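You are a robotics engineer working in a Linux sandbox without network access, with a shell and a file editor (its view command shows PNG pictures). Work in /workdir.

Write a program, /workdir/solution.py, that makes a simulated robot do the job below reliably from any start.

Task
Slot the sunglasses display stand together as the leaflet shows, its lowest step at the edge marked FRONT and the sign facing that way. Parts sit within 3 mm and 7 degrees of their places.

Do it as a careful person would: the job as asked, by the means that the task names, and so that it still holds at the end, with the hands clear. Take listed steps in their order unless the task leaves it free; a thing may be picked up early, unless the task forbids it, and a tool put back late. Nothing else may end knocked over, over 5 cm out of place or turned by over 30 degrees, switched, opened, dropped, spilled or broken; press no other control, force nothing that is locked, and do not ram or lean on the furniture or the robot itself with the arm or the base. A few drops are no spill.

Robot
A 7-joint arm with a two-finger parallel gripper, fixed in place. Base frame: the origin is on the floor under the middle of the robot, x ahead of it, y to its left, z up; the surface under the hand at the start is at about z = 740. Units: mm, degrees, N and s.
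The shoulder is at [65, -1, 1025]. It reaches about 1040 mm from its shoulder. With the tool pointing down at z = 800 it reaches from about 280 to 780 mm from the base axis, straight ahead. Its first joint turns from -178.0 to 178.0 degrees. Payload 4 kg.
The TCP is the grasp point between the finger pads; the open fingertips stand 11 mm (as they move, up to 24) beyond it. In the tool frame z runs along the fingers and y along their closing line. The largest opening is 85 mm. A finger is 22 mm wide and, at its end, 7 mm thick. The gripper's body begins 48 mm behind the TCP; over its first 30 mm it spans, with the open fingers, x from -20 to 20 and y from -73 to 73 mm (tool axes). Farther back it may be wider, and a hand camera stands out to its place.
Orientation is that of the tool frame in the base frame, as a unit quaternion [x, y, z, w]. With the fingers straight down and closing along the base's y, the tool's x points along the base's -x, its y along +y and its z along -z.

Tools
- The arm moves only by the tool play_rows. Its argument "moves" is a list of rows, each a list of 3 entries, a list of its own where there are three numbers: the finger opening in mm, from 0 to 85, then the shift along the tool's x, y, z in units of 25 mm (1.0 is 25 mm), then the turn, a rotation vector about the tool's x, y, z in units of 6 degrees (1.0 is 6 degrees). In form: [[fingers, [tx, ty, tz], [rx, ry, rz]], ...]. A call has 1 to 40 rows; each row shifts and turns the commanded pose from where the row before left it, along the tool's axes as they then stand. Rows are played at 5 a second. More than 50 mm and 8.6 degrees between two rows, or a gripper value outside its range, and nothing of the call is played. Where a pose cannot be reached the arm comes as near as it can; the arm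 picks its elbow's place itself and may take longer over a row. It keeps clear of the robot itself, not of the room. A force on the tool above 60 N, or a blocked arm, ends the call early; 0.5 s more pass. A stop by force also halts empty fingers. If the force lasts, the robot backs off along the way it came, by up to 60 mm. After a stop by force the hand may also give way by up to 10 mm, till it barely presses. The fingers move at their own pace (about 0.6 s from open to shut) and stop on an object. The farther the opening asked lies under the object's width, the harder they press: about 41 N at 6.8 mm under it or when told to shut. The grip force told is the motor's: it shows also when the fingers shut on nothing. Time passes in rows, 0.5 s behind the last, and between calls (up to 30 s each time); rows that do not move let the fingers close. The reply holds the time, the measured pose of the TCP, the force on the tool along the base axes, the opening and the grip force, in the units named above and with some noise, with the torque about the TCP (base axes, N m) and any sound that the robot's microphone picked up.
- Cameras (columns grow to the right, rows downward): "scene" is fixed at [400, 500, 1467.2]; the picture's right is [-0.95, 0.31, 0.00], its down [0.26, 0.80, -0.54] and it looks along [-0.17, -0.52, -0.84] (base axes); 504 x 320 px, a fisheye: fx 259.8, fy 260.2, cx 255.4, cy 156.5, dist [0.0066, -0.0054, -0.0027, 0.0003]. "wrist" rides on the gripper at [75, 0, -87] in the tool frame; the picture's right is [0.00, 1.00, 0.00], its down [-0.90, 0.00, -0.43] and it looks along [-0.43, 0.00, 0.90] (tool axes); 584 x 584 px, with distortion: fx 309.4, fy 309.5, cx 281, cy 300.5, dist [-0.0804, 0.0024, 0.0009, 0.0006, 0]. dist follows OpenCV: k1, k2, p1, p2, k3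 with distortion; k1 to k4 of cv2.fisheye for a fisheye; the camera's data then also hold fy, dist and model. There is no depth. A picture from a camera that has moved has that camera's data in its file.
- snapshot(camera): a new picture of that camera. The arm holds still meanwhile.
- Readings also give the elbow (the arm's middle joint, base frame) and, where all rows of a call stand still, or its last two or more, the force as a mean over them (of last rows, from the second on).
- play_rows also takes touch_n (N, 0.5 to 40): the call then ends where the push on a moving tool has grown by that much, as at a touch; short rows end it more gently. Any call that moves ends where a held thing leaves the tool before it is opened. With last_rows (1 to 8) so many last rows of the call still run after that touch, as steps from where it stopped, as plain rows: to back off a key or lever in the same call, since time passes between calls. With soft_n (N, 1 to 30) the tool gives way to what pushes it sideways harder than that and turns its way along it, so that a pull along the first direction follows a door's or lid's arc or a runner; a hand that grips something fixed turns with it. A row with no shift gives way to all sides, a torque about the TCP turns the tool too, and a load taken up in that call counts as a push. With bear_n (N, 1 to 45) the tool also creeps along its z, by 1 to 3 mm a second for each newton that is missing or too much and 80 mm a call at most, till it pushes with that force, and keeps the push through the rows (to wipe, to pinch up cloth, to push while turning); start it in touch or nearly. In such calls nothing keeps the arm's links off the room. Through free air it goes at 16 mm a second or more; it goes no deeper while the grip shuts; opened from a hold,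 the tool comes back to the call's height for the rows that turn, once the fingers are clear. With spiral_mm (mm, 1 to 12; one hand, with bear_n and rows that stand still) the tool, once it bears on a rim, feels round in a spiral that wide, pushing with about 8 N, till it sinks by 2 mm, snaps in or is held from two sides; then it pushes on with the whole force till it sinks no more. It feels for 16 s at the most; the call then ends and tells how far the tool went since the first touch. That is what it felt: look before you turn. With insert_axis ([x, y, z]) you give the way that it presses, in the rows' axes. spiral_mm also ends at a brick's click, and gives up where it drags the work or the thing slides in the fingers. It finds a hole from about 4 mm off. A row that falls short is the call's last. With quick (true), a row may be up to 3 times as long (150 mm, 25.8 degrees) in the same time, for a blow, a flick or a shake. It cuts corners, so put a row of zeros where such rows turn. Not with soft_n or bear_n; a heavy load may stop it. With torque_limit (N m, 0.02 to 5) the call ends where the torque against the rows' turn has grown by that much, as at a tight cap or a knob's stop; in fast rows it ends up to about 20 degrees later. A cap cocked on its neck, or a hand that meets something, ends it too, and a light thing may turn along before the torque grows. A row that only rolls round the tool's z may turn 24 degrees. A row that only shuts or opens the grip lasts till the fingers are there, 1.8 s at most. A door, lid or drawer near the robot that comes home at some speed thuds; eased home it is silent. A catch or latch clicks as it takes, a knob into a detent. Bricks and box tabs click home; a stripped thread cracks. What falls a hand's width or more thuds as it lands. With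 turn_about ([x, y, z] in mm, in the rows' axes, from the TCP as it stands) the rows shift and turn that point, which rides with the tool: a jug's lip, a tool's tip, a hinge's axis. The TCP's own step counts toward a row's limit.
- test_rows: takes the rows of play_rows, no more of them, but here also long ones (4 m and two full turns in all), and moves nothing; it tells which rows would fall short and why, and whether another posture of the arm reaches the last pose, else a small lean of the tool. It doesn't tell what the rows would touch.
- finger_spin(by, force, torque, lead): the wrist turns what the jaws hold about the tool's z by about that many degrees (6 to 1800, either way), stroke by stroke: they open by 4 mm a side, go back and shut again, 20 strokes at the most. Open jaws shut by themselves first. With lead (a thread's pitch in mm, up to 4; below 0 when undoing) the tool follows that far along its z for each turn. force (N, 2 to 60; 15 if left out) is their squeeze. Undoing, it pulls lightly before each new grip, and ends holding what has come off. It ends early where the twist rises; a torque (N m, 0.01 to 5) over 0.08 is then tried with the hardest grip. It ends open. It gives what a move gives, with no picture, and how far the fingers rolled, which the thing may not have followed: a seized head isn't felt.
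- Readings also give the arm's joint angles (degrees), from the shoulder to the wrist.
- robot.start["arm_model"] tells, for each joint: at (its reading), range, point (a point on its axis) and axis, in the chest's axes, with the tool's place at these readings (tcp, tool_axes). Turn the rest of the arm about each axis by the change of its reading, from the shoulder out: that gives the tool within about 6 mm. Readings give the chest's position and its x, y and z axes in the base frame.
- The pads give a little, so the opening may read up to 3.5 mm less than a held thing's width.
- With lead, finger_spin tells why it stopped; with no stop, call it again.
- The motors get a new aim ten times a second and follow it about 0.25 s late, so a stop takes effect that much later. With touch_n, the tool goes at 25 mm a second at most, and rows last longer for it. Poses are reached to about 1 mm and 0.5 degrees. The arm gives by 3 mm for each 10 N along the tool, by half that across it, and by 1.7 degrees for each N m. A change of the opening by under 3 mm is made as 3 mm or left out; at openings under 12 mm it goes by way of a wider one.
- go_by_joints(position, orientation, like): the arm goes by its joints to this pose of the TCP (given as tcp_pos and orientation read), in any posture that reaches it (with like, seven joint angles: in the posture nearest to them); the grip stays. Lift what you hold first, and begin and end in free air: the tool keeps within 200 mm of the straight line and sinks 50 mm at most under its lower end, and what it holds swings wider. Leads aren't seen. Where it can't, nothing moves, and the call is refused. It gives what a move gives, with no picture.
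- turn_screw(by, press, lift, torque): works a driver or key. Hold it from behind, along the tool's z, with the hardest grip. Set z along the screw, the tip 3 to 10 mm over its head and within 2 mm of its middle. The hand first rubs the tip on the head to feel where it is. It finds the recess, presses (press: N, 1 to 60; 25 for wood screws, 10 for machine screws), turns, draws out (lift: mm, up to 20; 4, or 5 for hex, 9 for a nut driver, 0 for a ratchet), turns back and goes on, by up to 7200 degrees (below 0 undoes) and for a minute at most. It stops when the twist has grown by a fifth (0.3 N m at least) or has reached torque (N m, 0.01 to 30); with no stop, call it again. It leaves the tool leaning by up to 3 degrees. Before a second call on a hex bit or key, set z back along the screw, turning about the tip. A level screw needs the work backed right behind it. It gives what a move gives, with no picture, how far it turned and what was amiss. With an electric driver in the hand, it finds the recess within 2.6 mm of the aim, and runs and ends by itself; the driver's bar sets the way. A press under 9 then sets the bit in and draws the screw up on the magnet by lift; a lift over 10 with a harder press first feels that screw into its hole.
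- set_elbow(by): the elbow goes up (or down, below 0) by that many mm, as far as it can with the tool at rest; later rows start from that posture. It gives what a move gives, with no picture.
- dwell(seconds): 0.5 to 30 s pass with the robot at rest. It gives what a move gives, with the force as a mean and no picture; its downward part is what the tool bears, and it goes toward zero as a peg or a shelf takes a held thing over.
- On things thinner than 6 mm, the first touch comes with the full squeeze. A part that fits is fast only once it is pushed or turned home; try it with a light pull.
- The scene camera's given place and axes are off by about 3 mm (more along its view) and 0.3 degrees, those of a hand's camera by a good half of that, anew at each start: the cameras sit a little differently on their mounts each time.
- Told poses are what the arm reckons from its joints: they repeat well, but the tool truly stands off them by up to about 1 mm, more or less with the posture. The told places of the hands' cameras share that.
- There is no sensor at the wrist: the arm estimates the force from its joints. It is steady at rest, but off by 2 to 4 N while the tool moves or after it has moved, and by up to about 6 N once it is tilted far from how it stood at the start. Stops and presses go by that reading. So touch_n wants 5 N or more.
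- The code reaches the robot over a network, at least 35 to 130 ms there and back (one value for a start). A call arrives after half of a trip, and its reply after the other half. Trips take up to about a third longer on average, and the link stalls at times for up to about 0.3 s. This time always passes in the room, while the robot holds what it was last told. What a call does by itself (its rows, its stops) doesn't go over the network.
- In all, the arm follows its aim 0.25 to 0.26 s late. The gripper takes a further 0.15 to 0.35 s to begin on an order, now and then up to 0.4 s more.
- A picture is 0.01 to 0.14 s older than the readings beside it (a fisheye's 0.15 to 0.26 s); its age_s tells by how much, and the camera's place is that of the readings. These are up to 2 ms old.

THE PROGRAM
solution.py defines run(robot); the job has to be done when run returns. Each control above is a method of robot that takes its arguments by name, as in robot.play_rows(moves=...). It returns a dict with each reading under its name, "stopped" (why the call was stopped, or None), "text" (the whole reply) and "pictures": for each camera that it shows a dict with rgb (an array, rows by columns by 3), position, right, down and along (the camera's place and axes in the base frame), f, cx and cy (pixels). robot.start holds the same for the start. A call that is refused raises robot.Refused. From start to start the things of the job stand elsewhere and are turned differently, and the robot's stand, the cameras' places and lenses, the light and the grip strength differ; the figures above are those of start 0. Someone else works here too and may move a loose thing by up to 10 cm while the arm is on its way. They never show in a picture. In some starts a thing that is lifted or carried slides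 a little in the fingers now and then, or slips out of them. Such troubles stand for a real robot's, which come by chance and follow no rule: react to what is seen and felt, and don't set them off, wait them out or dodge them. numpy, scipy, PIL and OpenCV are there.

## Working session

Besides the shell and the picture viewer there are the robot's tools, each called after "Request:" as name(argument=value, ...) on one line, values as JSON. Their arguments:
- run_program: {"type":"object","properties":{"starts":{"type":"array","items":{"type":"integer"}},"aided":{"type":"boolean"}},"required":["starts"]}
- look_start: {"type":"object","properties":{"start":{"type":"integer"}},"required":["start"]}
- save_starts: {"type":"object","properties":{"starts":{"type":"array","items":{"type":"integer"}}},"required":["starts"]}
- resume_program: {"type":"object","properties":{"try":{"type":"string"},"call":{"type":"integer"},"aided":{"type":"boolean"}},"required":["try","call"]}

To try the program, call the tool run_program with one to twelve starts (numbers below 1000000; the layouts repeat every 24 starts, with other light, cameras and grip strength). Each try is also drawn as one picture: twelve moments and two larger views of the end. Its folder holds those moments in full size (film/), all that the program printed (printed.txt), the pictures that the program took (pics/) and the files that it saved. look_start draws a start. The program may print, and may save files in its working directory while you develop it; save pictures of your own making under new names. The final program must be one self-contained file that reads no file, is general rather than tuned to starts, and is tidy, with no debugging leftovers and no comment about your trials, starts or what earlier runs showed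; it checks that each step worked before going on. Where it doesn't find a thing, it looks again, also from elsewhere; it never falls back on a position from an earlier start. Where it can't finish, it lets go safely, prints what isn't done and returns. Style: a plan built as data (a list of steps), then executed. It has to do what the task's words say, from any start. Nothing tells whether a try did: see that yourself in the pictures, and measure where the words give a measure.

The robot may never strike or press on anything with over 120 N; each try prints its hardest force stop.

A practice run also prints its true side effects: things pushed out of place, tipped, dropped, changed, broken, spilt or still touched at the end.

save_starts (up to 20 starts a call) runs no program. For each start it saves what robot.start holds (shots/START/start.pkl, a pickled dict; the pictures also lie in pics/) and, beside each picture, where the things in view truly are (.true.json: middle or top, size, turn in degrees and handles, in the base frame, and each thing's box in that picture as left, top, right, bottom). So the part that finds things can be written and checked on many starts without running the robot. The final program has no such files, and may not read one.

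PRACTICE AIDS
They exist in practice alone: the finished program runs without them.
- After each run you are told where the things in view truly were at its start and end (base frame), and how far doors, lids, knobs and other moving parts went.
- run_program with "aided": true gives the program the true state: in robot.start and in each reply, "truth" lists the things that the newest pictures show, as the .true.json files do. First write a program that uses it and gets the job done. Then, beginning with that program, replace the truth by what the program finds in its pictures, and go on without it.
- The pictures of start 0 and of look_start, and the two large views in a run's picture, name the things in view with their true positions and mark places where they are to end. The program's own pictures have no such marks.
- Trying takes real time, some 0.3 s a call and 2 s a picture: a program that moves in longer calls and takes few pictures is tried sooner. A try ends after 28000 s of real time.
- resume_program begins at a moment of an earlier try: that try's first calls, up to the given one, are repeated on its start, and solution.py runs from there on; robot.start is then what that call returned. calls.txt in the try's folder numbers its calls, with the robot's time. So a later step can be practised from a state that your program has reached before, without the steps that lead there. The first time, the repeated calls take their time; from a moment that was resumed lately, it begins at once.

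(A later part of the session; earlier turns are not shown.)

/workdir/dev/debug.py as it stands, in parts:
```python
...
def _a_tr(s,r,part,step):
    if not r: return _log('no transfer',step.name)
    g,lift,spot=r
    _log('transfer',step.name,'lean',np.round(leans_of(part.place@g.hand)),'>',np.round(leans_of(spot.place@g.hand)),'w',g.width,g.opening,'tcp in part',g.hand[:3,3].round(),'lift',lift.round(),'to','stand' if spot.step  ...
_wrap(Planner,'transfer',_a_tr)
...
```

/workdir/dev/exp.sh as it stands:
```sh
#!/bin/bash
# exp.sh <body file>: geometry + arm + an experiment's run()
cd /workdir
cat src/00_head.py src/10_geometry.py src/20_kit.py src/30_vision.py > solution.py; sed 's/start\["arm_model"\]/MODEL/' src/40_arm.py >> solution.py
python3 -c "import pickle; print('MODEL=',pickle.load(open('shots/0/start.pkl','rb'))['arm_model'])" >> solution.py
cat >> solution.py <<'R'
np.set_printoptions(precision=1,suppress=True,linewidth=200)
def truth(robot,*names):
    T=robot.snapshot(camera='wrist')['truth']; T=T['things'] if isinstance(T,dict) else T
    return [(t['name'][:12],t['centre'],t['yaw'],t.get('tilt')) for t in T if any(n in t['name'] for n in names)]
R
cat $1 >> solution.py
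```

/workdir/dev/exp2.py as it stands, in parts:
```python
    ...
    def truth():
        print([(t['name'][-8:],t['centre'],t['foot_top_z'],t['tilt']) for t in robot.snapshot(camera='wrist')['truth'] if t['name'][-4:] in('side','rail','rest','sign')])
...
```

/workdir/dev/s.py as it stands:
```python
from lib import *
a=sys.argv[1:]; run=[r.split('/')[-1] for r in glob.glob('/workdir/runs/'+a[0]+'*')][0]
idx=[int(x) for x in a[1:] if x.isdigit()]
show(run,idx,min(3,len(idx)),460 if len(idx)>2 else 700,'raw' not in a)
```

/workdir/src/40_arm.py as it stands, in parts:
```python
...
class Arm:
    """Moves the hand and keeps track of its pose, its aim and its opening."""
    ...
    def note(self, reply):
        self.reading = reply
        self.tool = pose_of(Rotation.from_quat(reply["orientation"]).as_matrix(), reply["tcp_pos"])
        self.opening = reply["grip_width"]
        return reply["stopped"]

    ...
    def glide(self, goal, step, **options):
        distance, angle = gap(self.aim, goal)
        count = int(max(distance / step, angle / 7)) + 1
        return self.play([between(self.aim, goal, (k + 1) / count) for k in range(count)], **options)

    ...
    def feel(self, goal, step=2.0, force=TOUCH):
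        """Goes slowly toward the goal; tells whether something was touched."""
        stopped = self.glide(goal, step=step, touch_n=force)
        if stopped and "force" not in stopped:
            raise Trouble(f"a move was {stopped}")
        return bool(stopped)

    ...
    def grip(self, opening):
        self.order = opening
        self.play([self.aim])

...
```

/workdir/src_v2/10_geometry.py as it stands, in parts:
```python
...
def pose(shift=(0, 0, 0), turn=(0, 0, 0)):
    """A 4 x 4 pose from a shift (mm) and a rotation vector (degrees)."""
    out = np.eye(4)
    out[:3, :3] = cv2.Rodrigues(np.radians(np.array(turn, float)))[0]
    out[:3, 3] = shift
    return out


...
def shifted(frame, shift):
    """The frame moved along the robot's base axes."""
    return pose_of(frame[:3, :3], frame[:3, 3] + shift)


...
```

```bash
cd /workdir; tail -22 runs/016_start5/log.txt | grep -v "grip 30" | cut -c1-170; echo; awk '$1>=88 && $1<=103' runs/016_start7/log.txt | cut -c1-170; echo; grep -B9 -m1 -A4 "TROUBLE.*did not get" runs/016_start21/log.txt | cut -c1-190; grep -h "transfer" runs/016_start21/log.txt | sed 's/tcp in part//' | cut -c1-130; grep "look#" runs/016_start7/log.txt | sed -n 12,16p
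```

```text
 620.2   slow plate_places 3.1
 620.2   settle rail True [816.   72.2 743. ] up [ 0. -1. -0.]
 620.2   slow settle_plate 3.1
 620.2 transfer top rail lean [60. -0.] > [-30.   0.] w 30 44 tcp in part [ 49. -20.  15.] lift [ 0.  0. 32.] to holder [217. 611. 844.] up [1. 0. 0.]
 624.9   grip 44 -> 43.6 0.0
 626.7   went 1 [744.   1. 793.] q [-23.  62.  -4.  87.  89. -50. -36.] w 43.6
 626.7 look#72 take<advance<carry_out
 626.7   fit take RAIL 1 [ 0.15  0.01 -0.   -0.01 -0.18  0.13] 184 0.93 0.88 ok
 630.7   play glide<feel<take 11  z 763.3 aim 763.2 F [-2.5, -0.9, -2.3] w 43.6 0.0 []
 632.5   grip 0 -> 30.0 29.4
 634.4   play glide<feel<take 6  z 795.4 aim 795.2 F [-0.4, 0.1, -3.3] w 30.0 29.3 []
 634.4   took True
 644.3   q3 [97.1, 15.8, 45.8, 95.0, 175.3, -63.7, -77.9] follow<travel<aim_at
 649.2 TROUBLE move<follow<travel<aim_at the hand did not get to its place
 651.0 TROUBLE move<follow<travel<aim_at the hand did not get to its place
 652.9 TROUBLE move<follow<travel<aim_at the hand did not get to its place
 654.7 TROUBLE move<follow<travel<aim_at the hand did not get to its place
 656.5 TROUBLE move<follow<travel<aim_at the hand did not get to its place
 658.3 TROUBLE move<follow<travel<aim_at the hand did not get to its place
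 660.3   play glide<feel<withdraw 58 stopped in row 7: the arm was blocked (arm near the robot's body); the z 1000.3 aim 740.0 F [0.7, 0.8, -1.7] w 30.0 28.5 []
 660.3 TROUBLE feel<withdraw<run<run a move was stopped in row 7: the arm was blocked (arm near the robot's body); the commanded pose is now the measured one
 660.3 END 4

  92.0   grip 40 -> 40.0 0.0
  95.6   went 1 [447. 543. 830.] q [ 49.  65. -21.  39.  21.  81. 123.] w 40.0
  95.6 look#13 take<advance<carry_out
  95.6   fit take SIDE 1 [-0.31 -0.32  0.3   0.13 -0.08 -0.22] 355 0.81 0.72 ok
  99.4   play glide<feel<take 11  z 769.8 aim 770.9 F [0.5, -1.8, 0.4] w 40.0 0.0 []
 101.3   grip 0 -> 24.8 22.1
 102.4   play glide<feel<take 6 stopped in row 4: the held thing left the tool; the commanded pose is  z 788.1 aim 802.9 F [1.5, -0.2, 1.6] w 0.0 17.5 []
 102.4 TROUBLE feel<take<advance<carry_out a move was stopped in row 4: the held thing left the tool; the commanded pose is now the measured one

 597.4   grip 29 -> 29.2 0.1
 603.2   went 1 [ 572. -292.  840.] q [ -38.   45.  -23.   86. -142.  -47.  110.] w 29.2
 603.2 look#68 look_at<looks<inspect_rest
 606.8   q3 [-86.3, 44.6, -57.6, 114.2, -120.3, -20.9, 165.4] follow<travel<look_at
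 614.1   went 2 [ 470. -312.  819.] q [ -76.   43.  -40.  116. -125.   -7.  170.] w 29.2
 614.1 look#69 look_at<looks<inspect_rest
 614.1   settle yellow nose rest True [ 550.5 -373.2  760.1] up [ 0.01 -0.    1.  ]
 614.1 transfer yellow nose rest lean [0. 0.] > [0. 0.] w 20 30 tcp in part [ 0.  0. 46.] lift [ 0.  0. 32.] to stand [568. 104. 819.] up [0. 0. 1.]
 616.3   grip 30 -> 29.2 0.0
 619.3 TROUBLE move<follow<travel<take the hand did not get to its place
 620.2   grip 30 -> 29.2 0.2
 623.5   q3 [-52.0, 62.6, -106.9, 114.0, -108.3, -80.5, 138.4] follow<travel<look_at
 631.2   q3 [7.5, 38.8, -68.7, 70.8, -137.1, -79.3, 151.0] follow<travel<look_at
 633.5   went 1 [ 486.  371. 1074.] q [  26.   26.  -25.   72. -167.  -69.  170.] w 29.2
  36.7 transfer left side lean [25.  0.] > [25.  0.] w 24 40  [ 66.  -1. 162.] lift [ 0.  0. 32.] to stand [580. 176. 747.] up [0.
  87.1 transfer left side lean [10.  0.] > [10.  0.] w 24 40  [ 66.   0. 162.] lift [ 0.  0. 32.] to stand [580. 176. 747.] up [0.
 130.8 transfer right side lean [25. -0.] > [25.  0.] w 24 40  [ 66.  -1. 162.] lift [ 0.  0. 32.] to stand [579.  35. 747.] up [0
 188.8 transfer lowest rail lean [-0.  1.] > [0. 0.] w 6 18  [ 0.  0. 28.] lift [ 0.  0. 32.] to stand [523. 104. 771.] up [0. 0. 
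 239.7 no transfer lowest rail
 239.7   slow transfer 3.5
 239.7 transfer lowest rail lean [ 6. -1.] > [6. 0.] w 6 18  [-43.  -0.  42.] lift [ 0.  0. 32.] to stand [523. 106. 771.] up [0. 
 284.9 transfer middle rail lean [-0.  1.] > [0. 0.] w 6 18  [45.  0. 36.] lift [ 0.  0. 32.] to stand [567. 104. 809.] up [0. 0. 
 317.6 transfer top rail lean [0. 0.] > [0. 0.] w 6 18  [ 0.  0. 28.] lift [ 0.  0. 32.] to stand [612. 104. 847.] up [0. 0. 1.]
 387.6 transfer top rail lean [-30.  -4.] > [60. -0.] w 30 44  [ 28. -25.  15.] lift [ 0.  0. 32.] to holder [668. 516. 844.] up [
 467.1 transfer top rail lean [60.  0.] > [-30.   0.] w 6 18  [-6. -0. 26.] lift [ 0.  0. 32.] to stand [612. 105. 847.] up [0. 0.
 515.2 transfer red nose rest lean [ 0. -0.] > [0. 0.] w 20 30  [ 0.  0. 46.] lift [ 0.  0. 32.] to stand [523. 105. 781.] up [0. 
 525.5 transfer red nose rest lean [-0.  0.] > [0. 0.] w 20 30  [ 0.  0. 46.] lift [ 0.  0. 32.] to stand [523. 105. 781.] up [0. 
 563.7 transfer yellow nose rest lean [-29.  -0.] > [66.  0.] w 20 29  [-26.   0.  22.] lift [ 0.  0. 32.] to table [ 551. -372.  
 614.1 transfer yellow nose rest lean [0. 0.] > [0. 0.] w 20 30  [ 0.  0. 46.] lift [ 0.  0. 32.] to stand [568. 104. 819.] up [0.
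 666.9 transfer yellow nose rest lean [0. 0.] > [0. 0.] w 20 30  [ 0.  0. 46.] lift [ 0.  0. 32.] to stand [569. 105. 819.] up [0.
 725.3 transfer yellow nose rest lean [0. 0.] > [0. 0.] w 20 30  [ 0.  0. 46.] lift [ 0.  0. 32.] to stand [569. 105. 819.] up [0.
 774.1 transfer yellow nose rest lean [0. 0.] > [0. 0.] w 20 30  [ 0.  0. 46.] lift [ 0.  0. 32.] to stand [569. 105. 819.] up [0.
 828.3 transfer yellow nose rest lean [0. 0.] > [0. 0.] w 20 30  [ 0.  0. 46.] lift [ 0.  0. 32.] to stand [569. 105. 819.] up [0.
 881.3 transfer yellow nose rest lean [0. 0.] > [0. 0.] w 20 30  [ 0.  0. 46.] lift [ 0.  0. 32.] to stand [569. 105. 819.] up [0.
 942.6 transfer yellow nose rest lean [0. 0.] > [0. 0.] w 20 30  [ 0.  0. 46.] lift [ 0.  0. 32.] to stand [569. 106. 819.] up [0.
 996.0 transfer yellow nose rest lean [0. 0.] > [0. 0.] w 20 30  [ 0.  0. 46.] lift [ 0.  0. 32.] to stand [569. 105. 819.] up [0.
1052.9 transfer yellow nose rest lean [0. 0.] > [0. 0.] w 20 30  [ 0.  0. 46.] lift [ 0.  0. 32.] to stand [569. 105. 819.] up [0.
  83.2 look#11 look_at<looks<inspect_plate
  87.4 look#12 look_at<looks<inspect_plate
  95.6 look#13 take<advance<carry_out
 110.5 look#14 look_at<survey<carry_out
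 113.6 look#15 look_at<survey<carry_out
```

```bash
cd /workdir; awk '$2>=95 && $2<=103' runs/016_start7/calls.txt | tr '\n' ';'; python3 dev/s.py 016_start7 12 13; cat > dev/e.py <<'Q'
def run(robot):
    arm=Arm(robot); arm.order=40
    def show(t): print(t,arm.tool[:3,3],arm.reading['force'],arm.opening,arm.reading['finger_force'],[x[1:] for x in truth(robot,'side') if x[1][2]<830])
    home=arm.aim; show('start')
    for deeper in (0,1.5,3):
        arm.grip(40); arm.glide(home@pose(-20*Z),5); arm.feel(home@pose(deeper*Z),2); show('at %s'%deeper)
        arm.grip(0); show('shut'); arm.note(robot.dwell(seconds=1)); show('waited'); at=arm.aim
        for k in (6,14,30):
            r=arm.glide(shifted(at,k*Z),3); show('up %d %s'%(k,r and r[:50]))
            if r: break
        if not r: arm.feel(at,3)
Q
dev/exp.sh dev/e.py
```

```text
55 95.6 s play_rows;56 95.7 s snapshot;57 96.7 s play_rows;58 99.4 s play_rows;59 101.3 s play_rows;60 102.4 s play_rows;
```

View /workdir/dev/a.png

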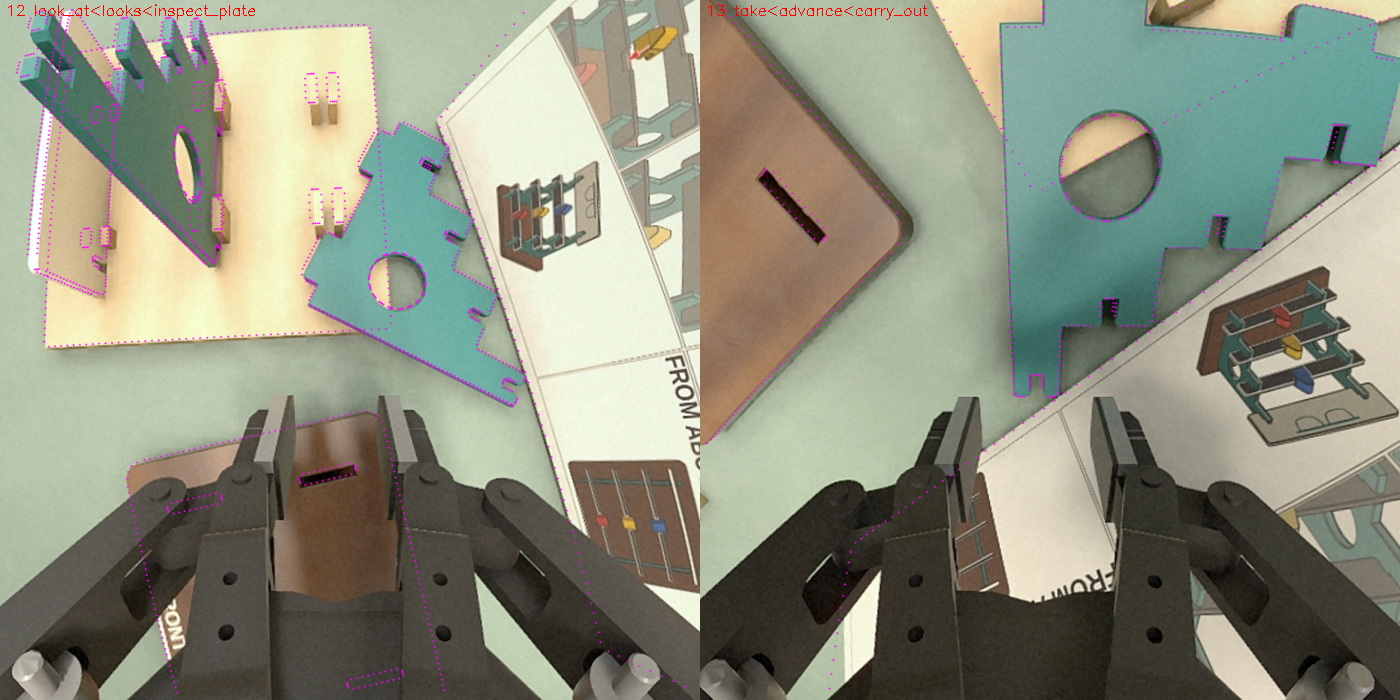

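Request:
resume_program(try="016_start7", call=58, aided=true)

```text
start 7: the program ran to its end; ended at 134 s after 40 calls; force stops 0; side effects: display side is still touched; picture: runs/019_start7/film.png
truly, at the start (base frame, mm): stepped side middle [204.0, 564.0, 838.0], turned -145.0 degrees; stepped side middle [270.0, 609.0, 838.0], turned -145.0 degrees; cross rail middle [583.0, 109.0, 767.0], turned -50.0 degrees; red nose rest middle [454.0, 195.0, 750.0], turned -119.0 degrees; cross rail middle [627.0, 147.0, 767.0], turned -50.0 degrees; yellow nose rest middle [529.0, -32.0, 750.0], turned -88.0 degrees; cross rail middle [671.0, 184.0, 767.0], turned -50.0 degrees; blue nose rest middle [432.0, 42.0, 750.0], turned 174.0 degrees; header sign middle [134.0, 516.0, 785.0], turned -55.0 degrees; display base middle [406.0, 342.0, 749.0], turned -45.0 degrees; right display stand parts board middle [598.0, 122.0, 751.0], turned -50.0 degrees; display stand leaflet middle [539.0, 624.0, 873.0], turned -42.0 degrees; left display stand parts board middle [200.0, 561.0, 757.0], turned -55.0 degrees
truly, at the end (base frame, mm): stepped side middle [204.0, 564.0, 838.0], turned -145.0 degrees; stepped side middle [383.0, 596.0, 749.0], turned 35.0 degrees; cross rail middle [583.0, 109.0, 767.0], turned -50.0 degrees; red nose rest middle [454.0, 195.0, 750.0], turned -119.0 degrees; cross rail middle [627.0, 147.0, 767.0], turned -50.0 degrees; yellow nose rest middle [529.0, -32.0, 750.0], turned -88.0 degrees; cross rail middle [671.0, 184.0, 767.0], turned -50.0 degrees; blue nose rest middle [432.0, 42.0, 750.0], turned 174.0 degrees; header sign middle [134.0, 516.0, 785.0], turned -55.0 degrees; display stand leaflet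 middle [539.0, 624.0, 873.0], turned -42.0 degrees; display base middle [406.0, 342.0, 749.0], turned -45.0 degrees; left display stand parts board middle [200.0, 561.0, 757.0], turned -55.0 degrees; right display stand parts board middle [598.0, 122.0, 751.0], turned -50.0 degrees
start [446.4 539.2 769.9] [0.5, -1.8, 0.4] 40.0 0.2 [([381.0, 598.0, 749.0], 35.0, 96)]
at 0 [446.9 539.5 770.4] [-0.2, -0.1, 2.7] 40.0 0.0 [([381.0, 598.0, 749.0], 35.0, 96)]
shut [447.  539.6 771.3] [-0.2, 0.1, 3.7] 24.8 22.2 [([382.0, 598.0, 749.0], 38.0, 97)]
waited [447.  539.7 771.6] [0.1, 0.1, 4.4] 24.8 22.1 [([382.0, 598.0, 749.0], 39.0, 97)]
up 6 None [446.6 539.6 776.8] [1.1, -0.3, -0.5] 24.8 21.8 [([381.0, 597.0, 752.0], 50.0, 97)]
up 14 stopped in row 2: the held thing left the tool; th [446.4 539.7 781.9] [0.7, -0.3, 2.1] 0.0 17.5 [([381.0, 598.0, 749.0], 35.0, 96)]
at 1.5 [446.3 539.1 767.9] [1.0, -1.6, 1.7] 40.0 0.1 [([381.0, 598.0, 749.0], 35.0, 96)]
shut [446.2 539.  767.9] [0.9, -1.7, 1.6] 25.1 21.4 [([382.0, 597.0, 749.0], 35.0, 96)]
waited [446.2 539.1 767.9] [1.1, -1.6, 1.7] 25.1 21.5 [([382.0, 598.0, 749.0], 35.0, 96)]
up 6 None [446.1 539.  773.9] [1.1, -0.3, -1.3] 25.1 22.0 [([382.0, 598.0, 755.0], 35.0, 96)]
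up 14 None [446.4 539.  782.1] [0.7, -1.9, 0.0] 25.1 22.0 [([382.0, 597.0, 763.0], 35.0, 96)]
up 30 None [446.1 538.9 798.1] [2.5, -0.6, 0.3] 25.1 21.7 [([382.0, 597.0, 779.0], 35.0, 96)]
at 3 [446.3 538.6 767. ] [-0.1, -1.1, 3.1] 40.0 0.1 [([382.0, 597.0, 749.0], 35.0, 96)]
shut [446.2 538.8 767.3] [-0.1, -1.2, 3.3] 25.1 21.8 [([382.0, 597.0, 749.0], 35.0, 96)]
waited [446.1 538.9 767.3] [-0.2, -1.3, 3.3] 25.1 22.0 [([382.0, 597.0, 749.0], 35.0, 96)]
up 6 None [446.4 538.8 773.5] [-0.7, -0.1, 0.5] 24.3 0.0 [([382.0, 597.0, 750.0], 27.0, 97)]
up 14 stopped in row 1: the held thing left the tool; th [446.6 539.1 774.7] [0.3, 0.0, 2.8] 0.0 12.9 [([383.0, 596.0, 749.0], 35.0, 96)]
```

```bash
cd /workdir && ls src dev && wc -l src/*.py && cat src/00_head.py src/10_geometry.py src/20_kit.py src/40_arm.py
```

```text
dev:
a.png
armmodel.py
b.png
debug.py
e.py
ed.py
exp.sh
exp1.py
exp2.py
explib.py
falltest.py
leaf.py
leaf0.png
leaf1.png
leaf2.png
leaf3.png
leaf4.png
leaf5.png
leaf6.png
lib.py
m.py
mk.sh
mont.py
plantest.py
rect.py
s.py
scene_a.png
scene_b.png
sum.py
t.py
t2.py
wrist_a.png
wrist_b.png

src:
00_head.py
10_geometry.py
20_kit.py
30_vision.py
35_finding.py
40_arm.py
45_plan.py
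50_scene.py
55_moves.py
60_survey.py
70_job.py
   19 src/00_head.py
  188 src/10_geometry.py
  168 src/20_kit.py
  192 src/30_vision.py
  248 src/35_finding.py
  140 src/40_arm.py
   94 src/45_plan.py
  180 src/50_scene.py
  195 src/55_moves.py
  394 src/60_survey.py
  223 src/70_job.py
 2041 total
"""Slots the sunglasses display stand together."""

import collections
import contextlib
import functools
import itertools

import cv2
import numpy as np
from scipy.ndimage import gaussian_filter1d, grey_dilation
from scipy.sparse.csgraph import dijkstra
from scipy.spatial import ConvexHull
from scipy.spatial.transform import Rotation


class Trouble(Exception):
    """A step did not work out; it may be tried again."""


# ---------------------------------------------------------------- poses

X, Y, Z = np.eye(3)


def pose(shift=(0, 0, 0), turn=(0, 0, 0)):
    """A 4 x 4 pose from a shift (mm) and a rotation vector (degrees)."""
    out = np.eye(4)
    out[:3, :3] = cv2.Rodrigues(np.radians(np.array(turn, float)))[0]
    out[:3, 3] = shift
    return out


def flat(x, y, z, yaw=0.0):
    return pose((x, y, z), (0, 0, yaw))


HALF_TURN = flat(0, 0, 0, 180)


def pose_of(axes, origin):
    out = np.eye(4)
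    out[:3, :3] = axes
    out[:3, 3] = origin
    return out


def inverse(frame):
    return pose_of(frame[:3, :3].T, -frame[:3, :3].T @ frame[:3, 3])


def apply(frame, points):
    return np.asarray(points, float) @ frame[:3, :3].T + frame[:3, 3]


def turn_of(frame):
    return Rotation.from_matrix(frame[:3, :3]).as_rotvec(degrees=True)


def yaw_of(vector):
    return float(np.degrees(np.arctan2(vector[1], vector[0])))


def heading(yaw):
    return np.array([np.cos(np.radians(yaw)), np.sin(np.radians(yaw)), 0.0])


def wrap(angle):
    return (angle + 180.0) % 360.0 - 180.0


def unit(vector):
    return np.asarray(vector, float) / np.linalg.norm(vector)


def shifted(frame, shift):
    """The frame moved along the robot's base axes."""
    return pose_of(frame[:3, :3], frame[:3, 3] + shift)


def gap(one, other):
    """Distance (mm) and angle (degrees) between two poses."""
    step = inverse(one) @ other
    return np.linalg.norm(step[:3, 3]), np.linalg.norm(turn_of(step))


def between(one, other, share):
    turn = turn_of(inverse(one) @ other) * share
    return shifted(one @ pose(turn=turn), (other[:3, 3] - one[:3, 3]) * share)


def hand_pose(position, yaw, lean=0.0):
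    """Fingers down, camera toward yaw; lean swings the fingertips toward the camera's side."""
    return flat(*position, yaw) @ pose(turn=(180, 0, 0)) @ pose(turn=(0, lean, 0))


# ---------------------------------------------------------------- shapes

def box(xs, ys, zs):
    """A convex solid as its corners."""
    return np.array(list(itertools.product(xs, ys, zs)), float)


def prism(outline, half):
    """A convex solid from an outline in x and z, half thick to either side."""
    return np.array([(x, y, z) for x, z in outline for y in (-half, half)], float)


def mirrored(outline):
    return list(outline) + [(-x, z) for x, z in reversed(outline)]


def ring(points):
    return list(zip(points, list(points[1:]) + [points[0]]))


def arc(centre, radius, first, last, steps=4):
    angles = np.radians(np.linspace(first, last, steps + 1))
    return [(centre[0] + radius * np.cos(a), centre[1] + radius * np.sin(a)) for a in angles]


def plate_edges(outline, half, across=()):
    """The edges round both faces of a plate, and those across it at the given corners."""
    rims = [ring([(x, y, z) for x, z in outline]) for y in (-half, half)]
    return rims[0] + rims[1] + [((x, -half, z), (x, half, z)) for x, z in across]


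class Shape:
    """A rigid thing: points along the edges that a camera sees, and convex solids."""

    def __init__(self, edges, solids, spacing=3.0):
        points, tangents = [np.zeros((0, 3))], [np.zeros((0, 3))]
        for first, last in np.array(edges, float).reshape(-1, 2, 3):
            length = np.linalg.norm(last - first)
            if length > 3.5:
                count = max(int(length / spacing), 4 if length > 5.5 else 1)
                along = 1.3 + (length - 2.6) * (np.arange(count) + 0.5) / count
                points.append(first + np.outer(along, unit(last - first)))
                tangents.append(np.tile(unit(last - first), (count, 1)))
        self.points, self.tangents = np.vstack(points), np.vstack(tangents)
        self.solids = solids
        faces = [np.unique(ConvexHull(s).equations.round(6), axis=0) for s in solids]
        most = max(len(f) for f in faces)
        self.faces = np.array([np.vstack([f] + [f[:1]] * (most - len(f))) for f in faces])
        self.corners = np.vstack(solids)
        self.low, self.high = self.corners.min(0), self.corners.max(0)
        self.middle = (self.low + self.high) / 2
        self.radius = np.linalg.norm(self.corners - self.middle, axis=1).max()

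    def skin(self):
        """Points along the edges of the solids."""
        points = [self.corners]
        for solid, faces in zip(self.solids, self.faces):
            on = np.abs(solid @ faces[:, :3].T + faces[:, 3]) < 1e-2
            on = on[:, np.unique(faces, axis=0, return_index=True)[1]]
            for i, j in itertools.combinations(range(len(solid)), 2):
                if (on[i] & on[j]).sum() > 1:
                    length = np.linalg.norm(solid[i] - solid[j])
                    points.append(np.linspace(solid[i], solid[j], min(int(length / 5), 30) + 2)[1:-1])
        return np.vstack(points)

    def nearness(self, points, limit):
        """The least distance of any of the points from the shape, up to the limit."""
        near = points[((points > self.low - limit) & (points < self.high + limit)).all(1)]
        return min(self.distance(near).min(), limit) if len(near) else limit

    def heights(self, points):
        return np.tensordot(points, self.faces[..., :3], (-1, -1)) + self.faces[..., 3]

    def distance(self, points):
        """How far points lie outside the shape, at least; below 0 inside."""
        return self.heights(points).max(-1).min(-1)

    def hides(self, points, eye, margin):
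        """Which points are hidden from the eye by the shape, grown by the margin."""
        start, end = self.heights(points) - margin, self.heights(eye) - margin
        cut = start / np.where(np.abs(start - end) < 1e-9, 1e-9, start - end)
        enters = np.where(start > 0, np.where(end > 0, 2.0, cut), 0.0).max(-1)
        leaves = np.where((end > 0) & (start <= 0), cut, 1.0).min(-1)
        return (enters < leaves).any(-1)


class Plate(Shape):
    """A flat shape in x and z, with points spread evenly over its face."""

    def __init__(self, outline, half, across, solids, holes=()):
        rims = [edge for hole in holes for edge in plate_edges(hole, half)]
        super().__init__(plate_edges(outline, half, across) + rims, solids)
        counts = np.arange(170) + 0.5
        spread = np.c_[counts / len(counts), np.full(len(counts), 0.5), counts * 0.618034 % 1]
        contours = [np.array(contour, np.float32) for contour in (outline, *holes)]
        self.face = np.array([
            (x, y, z) for x, y, z in self.low + spread * (self.high - self.low)
            if sum(cv2.pointPolygonTest(contour, (x, z), False) > 0 for contour in contours) == 1])


def clearance(shape, place, others, limit, least=-np.inf):
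    """The room between a shape and other things (shape, pose), exact between least and limit."""
    for other, where in others:
        if limit < least:
            break
        relative = inverse(where) @ place
        middle = apply(relative, shape.middle)
        if np.linalg.norm(middle - middle.clip(other.low, other.high)) < shape.radius + limit:
            limit = other.nearness(apply(relative, shape.skin), limit)
            limit = shape.nearness(apply(inverse(relative), other.skin), limit)
    return limit
# ---------------------------------------------------------------- the kit
# Each part's frame has x along its length, y through its thickness, z up from its foot.

TABLE_Z = 740.0
HALF = 3.0
BASE_TOP = 18.0
BOARD_TOP = 12.0
SPAN = 70.0
TAB = 13.2
STEPS = ((-78, -56, 53.5), (-34, -12, 91.5), (10, 32, 129.5), (54, 66, 171.5))
NOTCH_HALF = 3.6
SIDE_NOTCH = 14.0
CROSS_NOTCH = 16.0
SEAT = 22.0
REST_SLOT = 12.0
SIDE_FOOT = 6.6
CROSS_FOOT = -29.1

# A holder on a parts board: two pairs of blocks at -x and x, along a slot at y.
Holder = collections.namedtuple("Holder", "x y half height")
RAIL_HOLDERS = [Holder(50, y, 7, 10) for y in (-20, 38, 96)]
SIDE_HOLDERS = [Holder(45, y, 12, 22) for y in (5, 85)]
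SIGN_HOLDERS = [Holder(50, -80, 7, 10)]


def make_base():
    corners = ((93, 76), (-93, 76), (-93, -76), (93, -76))
    outline = [p for k, c in enumerate(corners) for p in arc(c, 12, 90 * k, 90 * k + 90)]
    edges = ring([(x, y, BASE_TOP) for x, y in outline])
    for x, y in itertools.product((-SPAN, SPAN), (-45, 45)):
        edges += ring([(x + 3.6 * i, y + 18.7 * j, BASE_TOP)
                       for i, j in ((-1, -1), (1, -1), (1, 1), (-1, 1))])
    return Shape(edges, [box((-105, 105), (-88, 88), (0, BASE_TOP))], 4.0)


def make_side():
    outline, across, solids = [], [], []
    ends = [first for first, _, _ in STEPS[1:]] + [78]
    for (first, notch, top), last in zip(STEPS, ends):
        floor, left, right = top - SIDE_NOTCH, notch - NOTCH_HALF, notch + NOTCH_HALF
        outline += [(first, top), (left - 1, top), (left, top - 3), (left, floor),
                    (right, floor), (right, top - 3), (right + 1, top), (last, top)]
        across += [(first, top), (left - 1, top), (right + 1, top)]
        solids += [box((first, left), (-HALF, HALF), (TAB, top)),
                   box((right, min(last + 1, 78)), (-HALF, HALF), (TAB, top)),
                   box((first, 78), (-HALF, HALF), (TAB, floor))]
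    foot = [(78, TAB), (63, TAB), (63, 3), (61, 0), (29, 0), (27, 3), (27, TAB)]
    solids += [box((x - 18, x + 18), (-HALF, HALF), (0, TAB + 1)) for x in (-45, 45)]
    return Plate(outline + mirrored(foot), HALF, across + [(78, STEPS[-1][2])], solids,
                 [arc((36, 61), 20, 0, 360, 18)[:-1]])


def make_cross(height, radius, seat):
    """A rail or the sign: a plate with two notches from below, and a seat on top or none."""
    left, right = SPAN - NOTCH_HALF, SPAN + NOTCH_HALF
    half = [(left - 1, 0), (left, 3), (left, CROSS_NOTCH), (right, CROSS_NOTCH), (right, 3),
            (right + 1, 0)] + arc((92 - radius, radius), radius, -90, 0, 2)
    half += arc((92 - radius, height - radius), radius, 0, 90, 3)
    across = [(92 - 0.03 * radius, height - 0.8 * radius)]
    if seat:
        half += [(13, height), (12, height - 2), (12, SEAT)]
        across += [(13, height)]
    top = [(92, height - radius), (92 - radius, height)]
    solids = [box((-left, left), (-HALF, HALF), (0, SEAT if seat else height))]
    for way in (-1, 1):
        inner = 12 if seat else 0
        solids += [prism([(way * x, z) for x, z in piece], HALF) for piece in (
            [(inner, height), (inner, CROSS_NOTCH), (92, CROSS_NOTCH)] + top,
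            [(right, 0), (92 - radius, 0), (92, radius), (92, CROSS_NOTCH + 1), (right, CROSS_NOTCH + 1)])]
    return Plate(mirrored(half), HALF, mirrored(across), solids)


def make_rest():
    """A slotted block under a wedge that overhangs it a little; its two gables are flat."""
    half = [(10.2, 0), (10.2, 17.5), (10.9, 19.2), (4, 38.7), (2.8, 39.8)]
    edges = plate_edges(mirrored(half), 9.75, mirrored([(10.8, 18.6), (3.5, 39.5)]))
    slot = mirrored([(9.75, 0), (3.9, 0), (3.4, 2), (3.4, REST_SLOT)])
    for x in (-10.2, 10.2):
        points = [(x, y, z) for y, z in slot]
        edges += list(zip(points, points[1:]))
    return Shape(edges, [prism(mirrored(half[:2] + [(10.2, 20)]), 9.75),
                         prism(mirrored([(10.3, 17.7)] + half[2:]), 9.75)], 2.0)


def make_board(holders):
    """A parts board with blocks that hold plates upright."""
    def rim(xs, ys, z):
        return ring([(xs[i], ys[j], z) for i, j in ((0, 0), (1, 0), (1, 1), (0, 1))])

    solids = [box((-125, 125), (-125, 125), (0, BOARD_TOP))]
    edges = rim((-125, 125), (-125, 125), BOARD_TOP)
    for (x, y, half, height), i, j in itertools.product(holders, (-1, 1), (-1, 1)):
        xs, ys = (i * x - half, i * x + half), (y + j * 3.6, y + j * 11.6)
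        solids.append(box(xs, ys, (BOARD_TOP, BOARD_TOP + height)))
        edges += rim(xs, ys, BOARD_TOP + height)
    return Shape(edges, solids, 5.0)


def make_leaflet():
    """A folded sheet that stands like a tent; its frame lies in the middle of its front foot."""
    front = ring([(-210, 0, 0), (210, 0, 0), (210, 96, 265), (-210, 96, 265)])
    tent = [(x, y, z) for x in (-210, 210) for y, z in ((0, 0), (96, 265), (193, 0))]
    return Shape(front, [np.array(tent, float)], 8.0)


def stance(shape, turn):
    """The pose in which a shape, so turned, rests on a level with its middle over the origin."""
    turned = pose(turn=turn)
    x, y, _ = apply(turned, shape.middle)
    return shifted(turned, (-x, -y, -apply(turned, shape.corners)[:, 2].min()))


LEAFLET = make_leaflet()
BASE = make_base()
SIDE = make_side()
RAIL = make_cross(30, 3, seat=True)
SIGN = make_cross(66, 5, seat=False)
REST = make_rest()
REST_STANCES = [stance(REST, turn) for turn in ((0, 0, 0), (90, 0, 0), (0, 90, 0), (0, 109, 0))]
RAIL_BOARD = make_board(RAIL_HOLDERS)
SIDE_BOARD = make_board(SIGN_HOLDERS + SIDE_HOLDERS)


# ---------------------------------------------------------------- the hand

MOUNT = pose_of(Rotation.from_matrix([[0, -0.9027, -0.4302], [1, 0, 0], [0, -0.4302, 0.9027]])
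                .as_matrix(), (74.7, 1.55, -88.3))
PAD_LENGTH = 37.5


def fingertip(opening):
    """How far the fingertips stand beyond the TCP."""
    return min(np.sqrt(57.15 ** 2 - (opening / 2 - 4.9) ** 2) - 32.1, 24.0)


@functools.cache
def hand_shape(opening):
    """The fingers, their links and the palm, with the rims of the pads as edges."""
    inner, tip = opening / 2, fingertip(opening)
    edges, solids = [], [box((-20, 20), (-40, 40), (-80, -48))]
    for way in (-1, 1):
        def piece(half, outline):
            return np.array([(x, way * y, z) for x in (-half, half) for y, z in outline])

        root = tip - PAD_LENGTH
        solids += [
            piece(11, [(inner, tip), (inner + 7, tip), (inner + 7, root), (inner, root)]),
            piece(8, [(inner, tip - 3), (inner + 12, tip - 3), (inner + 16, root), (inner, root)]),
            piece(19.5, [(inner + 1, root - 2), (inner + 15, root), (19, -70), (5, -70)]),
            piece(14, [(inner + 4, root), (inner + 30, root - 6), (inner + 33, root - 14),
                       (62 + inner / 4, -78), (10, -78)])]
        edges += ring([(x, way * inner, z) for x, z in ((11, root), (11, tip), (-11, tip), (-11, root))])
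    return Shape(edges, solids, 2.0)


def drum(radius, zs):
    return np.array([(x, y, z) for x, y in arc((0, 0), radius, 0, 360, 10)[:-1] for z in zs])


HAND_BULK = [drum(43, (-78, -150)), drum(50, (-150, -350)),
             apply(MOUNT, box((-26, 26), (-26, 26), (-34, 4))),
             box((30, 85), (-26, 26), (-150, -105)), box((30, 90), (-52, 52), (-215, -150))]


@functools.cache
def hand_hull(opening):
    """The whole hand, with its camera and the wrist behind it."""
    return Shape([], hand_shape(opening).solids + HAND_BULK)
# ---------------------------------------------------------------- the arm

TOUCH = 6.0
SWIVEL = 32.0


class Kinematics:
    """The arm with its elbow straight above the line from shoulder to wrist."""

    def __init__(self, start):
        model = start["arm_model"]
        points = np.array(model["point"]) + start["chest position"]
        self.shoulder = np.r_[points[0, :2], points[1, 2]]
        self.upper = np.linalg.norm(points[3] - self.shoulder)
        self.fore = np.linalg.norm(points[5] - points[3])
        self.hand = np.linalg.norm(np.array(model["tcp"]) - model["point"][5])
        ranges = np.array(model["range"], float) + np.outer((6, 1, 0, 0, 31, 0, 21), (1, -1))
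        self.lowest, self.highest = ranges.T
        self.lowest[[1, 3, 5]] = -6, 12, 14

    def bearing(self, point):
        return yaw_of(point[:2] - self.shoulder[:2])

    def wrist(self, tools):
        return tools[..., :3, 3] - self.hand * tools[..., :3, 2]

    def joints(self, tools):
        """Joint angles for one tool pose or an array of them."""
        x, y, z = np.moveaxis(self.wrist(tools) - self.shoulder, -1, 0)
        excess = x * x + y * y + z * z - self.upper ** 2 - self.fore ** 2
        bend = np.arccos(np.clip(excess / (2 * self.upper * self.fore), -1, 1))
        rise = np.arctan2(self.fore * np.sin(bend), self.upper + self.fore * np.cos(bend))
        swing, pitch = np.arctan2(y, x), np.arctan2(np.hypot(x, y), z) - rise
        c, s, up, out = np.cos(swing), np.sin(swing), np.cos(pitch + bend), np.sin(pitch + bend)
        forearm = np.array([[up * c, up * s, -out], [-s, c, 0 * c], [out * c, out * s, up]])
        left = np.einsum("ij...,...jk->ik...", forearm, tools[..., :3, :3])
        roll, spin = np.arctan2(left[1, 2], left[0, 2]), np.arctan2(-left[2, 1], left[2, 0])
        tilt = np.arccos(np.clip(left[2, 2], -1, 1))
        return np.degrees(np.array([swing, pitch, 0 * c, bend, -roll, tilt, -spin]).T)

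    def ease(self, joints):
        """How many degrees the joints keep from their ends, and elbow and wrist from straight."""
        return np.minimum(joints - self.lowest, self.highest - joints).min(-1)

    def forearm(self, tool, joints):
        """Points along the forearm."""
        elbow = apply(flat(*self.shoulder, joints[0]) @ pose(turn=(0, joints[1], 0)), Z * self.upper)
        return np.linspace(elbow, self.wrist(tool), 8)


class Arm:
    """Moves the hand and keeps track of its pose, its aim and its opening."""

    def __init__(self, robot):
        self.robot = robot
        self.model = Kinematics(robot.start)
        self.correction = np.eye(4)
        self.order = 85.0
        self.note(robot.start)
        self.aim = self.tool

    def note(self, reply):
        self.reading = reply
        self.tool = pose_of(Rotation.from_quat(reply["orientation"]).as_matrix(), reply["tcp_pos"])
        self.opening = reply["grip_width"]
        return reply["stopped"]

    def play(self, poses, **options):
        """Plays one row to each pose; gives the reason for a stop, or None."""
        for first in range(0, len(poses), 40):
            batch = [self.aim] + poses[first:first + 40]
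            steps = [inverse(a) @ b for a, b in zip(batch, batch[1:])]
            rows = [[float(self.order), (s[:3, 3] / 25).tolist(), (turn_of(s) / 6).tolist()]
                    for s in steps]
            stopped = self.note(self.robot.play_rows(moves=rows, **options))
            self.aim = batch[-1]
            if stopped and "row's line" in stopped:
                self.aim = min((between(a, b, k) for a, b in zip(batch, batch[1:])
                                for k in np.linspace(0, 1, 11)), key=lambda p: gap(p, self.tool)[0])
            elif stopped or options.keys() & {"bear_n", "soft_n"}:
                self.aim = self.tool
            if stopped:
                return stopped
        return None

    def glide(self, goal, step, **options):
        distance, angle = gap(self.aim, goal)
        count = int(max(distance / step, angle / 7)) + 1
        return self.play([between(self.aim, goal, (k + 1) / count) for k in range(count)], **options)

    def move(self, goal, step=30.0, **options):
        """A straight move through free air, which has to arrive."""
        for _ in range(2):
            stopped = self.glide(goal, step=step, **options)
            distance, angle = gap(self.tool, goal)
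            if stopped:
                raise Trouble(f"a move was {stopped}")
            if distance < 2 and angle < 1.2:
                self.aim = between(self.aim, self.tool, 0.15)
                return
            self.aim = self.tool
        raise Trouble("the hand did not get to its place")

    def follow(self, path):
        """Goes along a path in short stretches, and keeps the elbow up."""
        for goal in path:
            start = self.aim
            distance, angle = gap(start, goal)
            count = int(max(distance / 450, angle / 60)) + 1
            for k in range(count):
                self.move(between(start, goal, (k + 1) / count))
                for _ in range(3):
                    if abs(self.reading["joint angles"][2]) > SWIVEL:
                        self.note(self.robot.set_elbow(by=150))

    def feel(self, goal, step=2.0, force=TOUCH):
        """Goes slowly toward the goal; tells whether something was touched."""
        stopped = self.glide(goal, step=step, touch_n=force)
        if stopped and "force" not in stopped:
            raise Trouble(f"a move was {stopped}")
        return bool(stopped)

    def holds(self, width):
        return abs(self.opening - width) < 3.5 and self.reading["finger_force"] > 8

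    def grip(self, opening):
        self.order = opening
        self.play([self.aim])

    def swing(self, goal):
        """Goes by the joints, into the posture with the elbow up."""
        self.note(self.robot.go_by_joints(
            position=goal[:3, 3].tolist(), like=self.model.joints(goal).tolist(),
            orientation=Rotation.from_matrix(goal[:3, :3]).as_quat().tolist()))
        self.aim = goal if gap(goal, self.tool)[0] < 3 else self.tool

    def look(self):
        view = View(self.robot.snapshot(camera="wrist")["pictures"]["wrist"], self.tool, self.opening)
        view.camera = view.told @ self.correction
        return view
```

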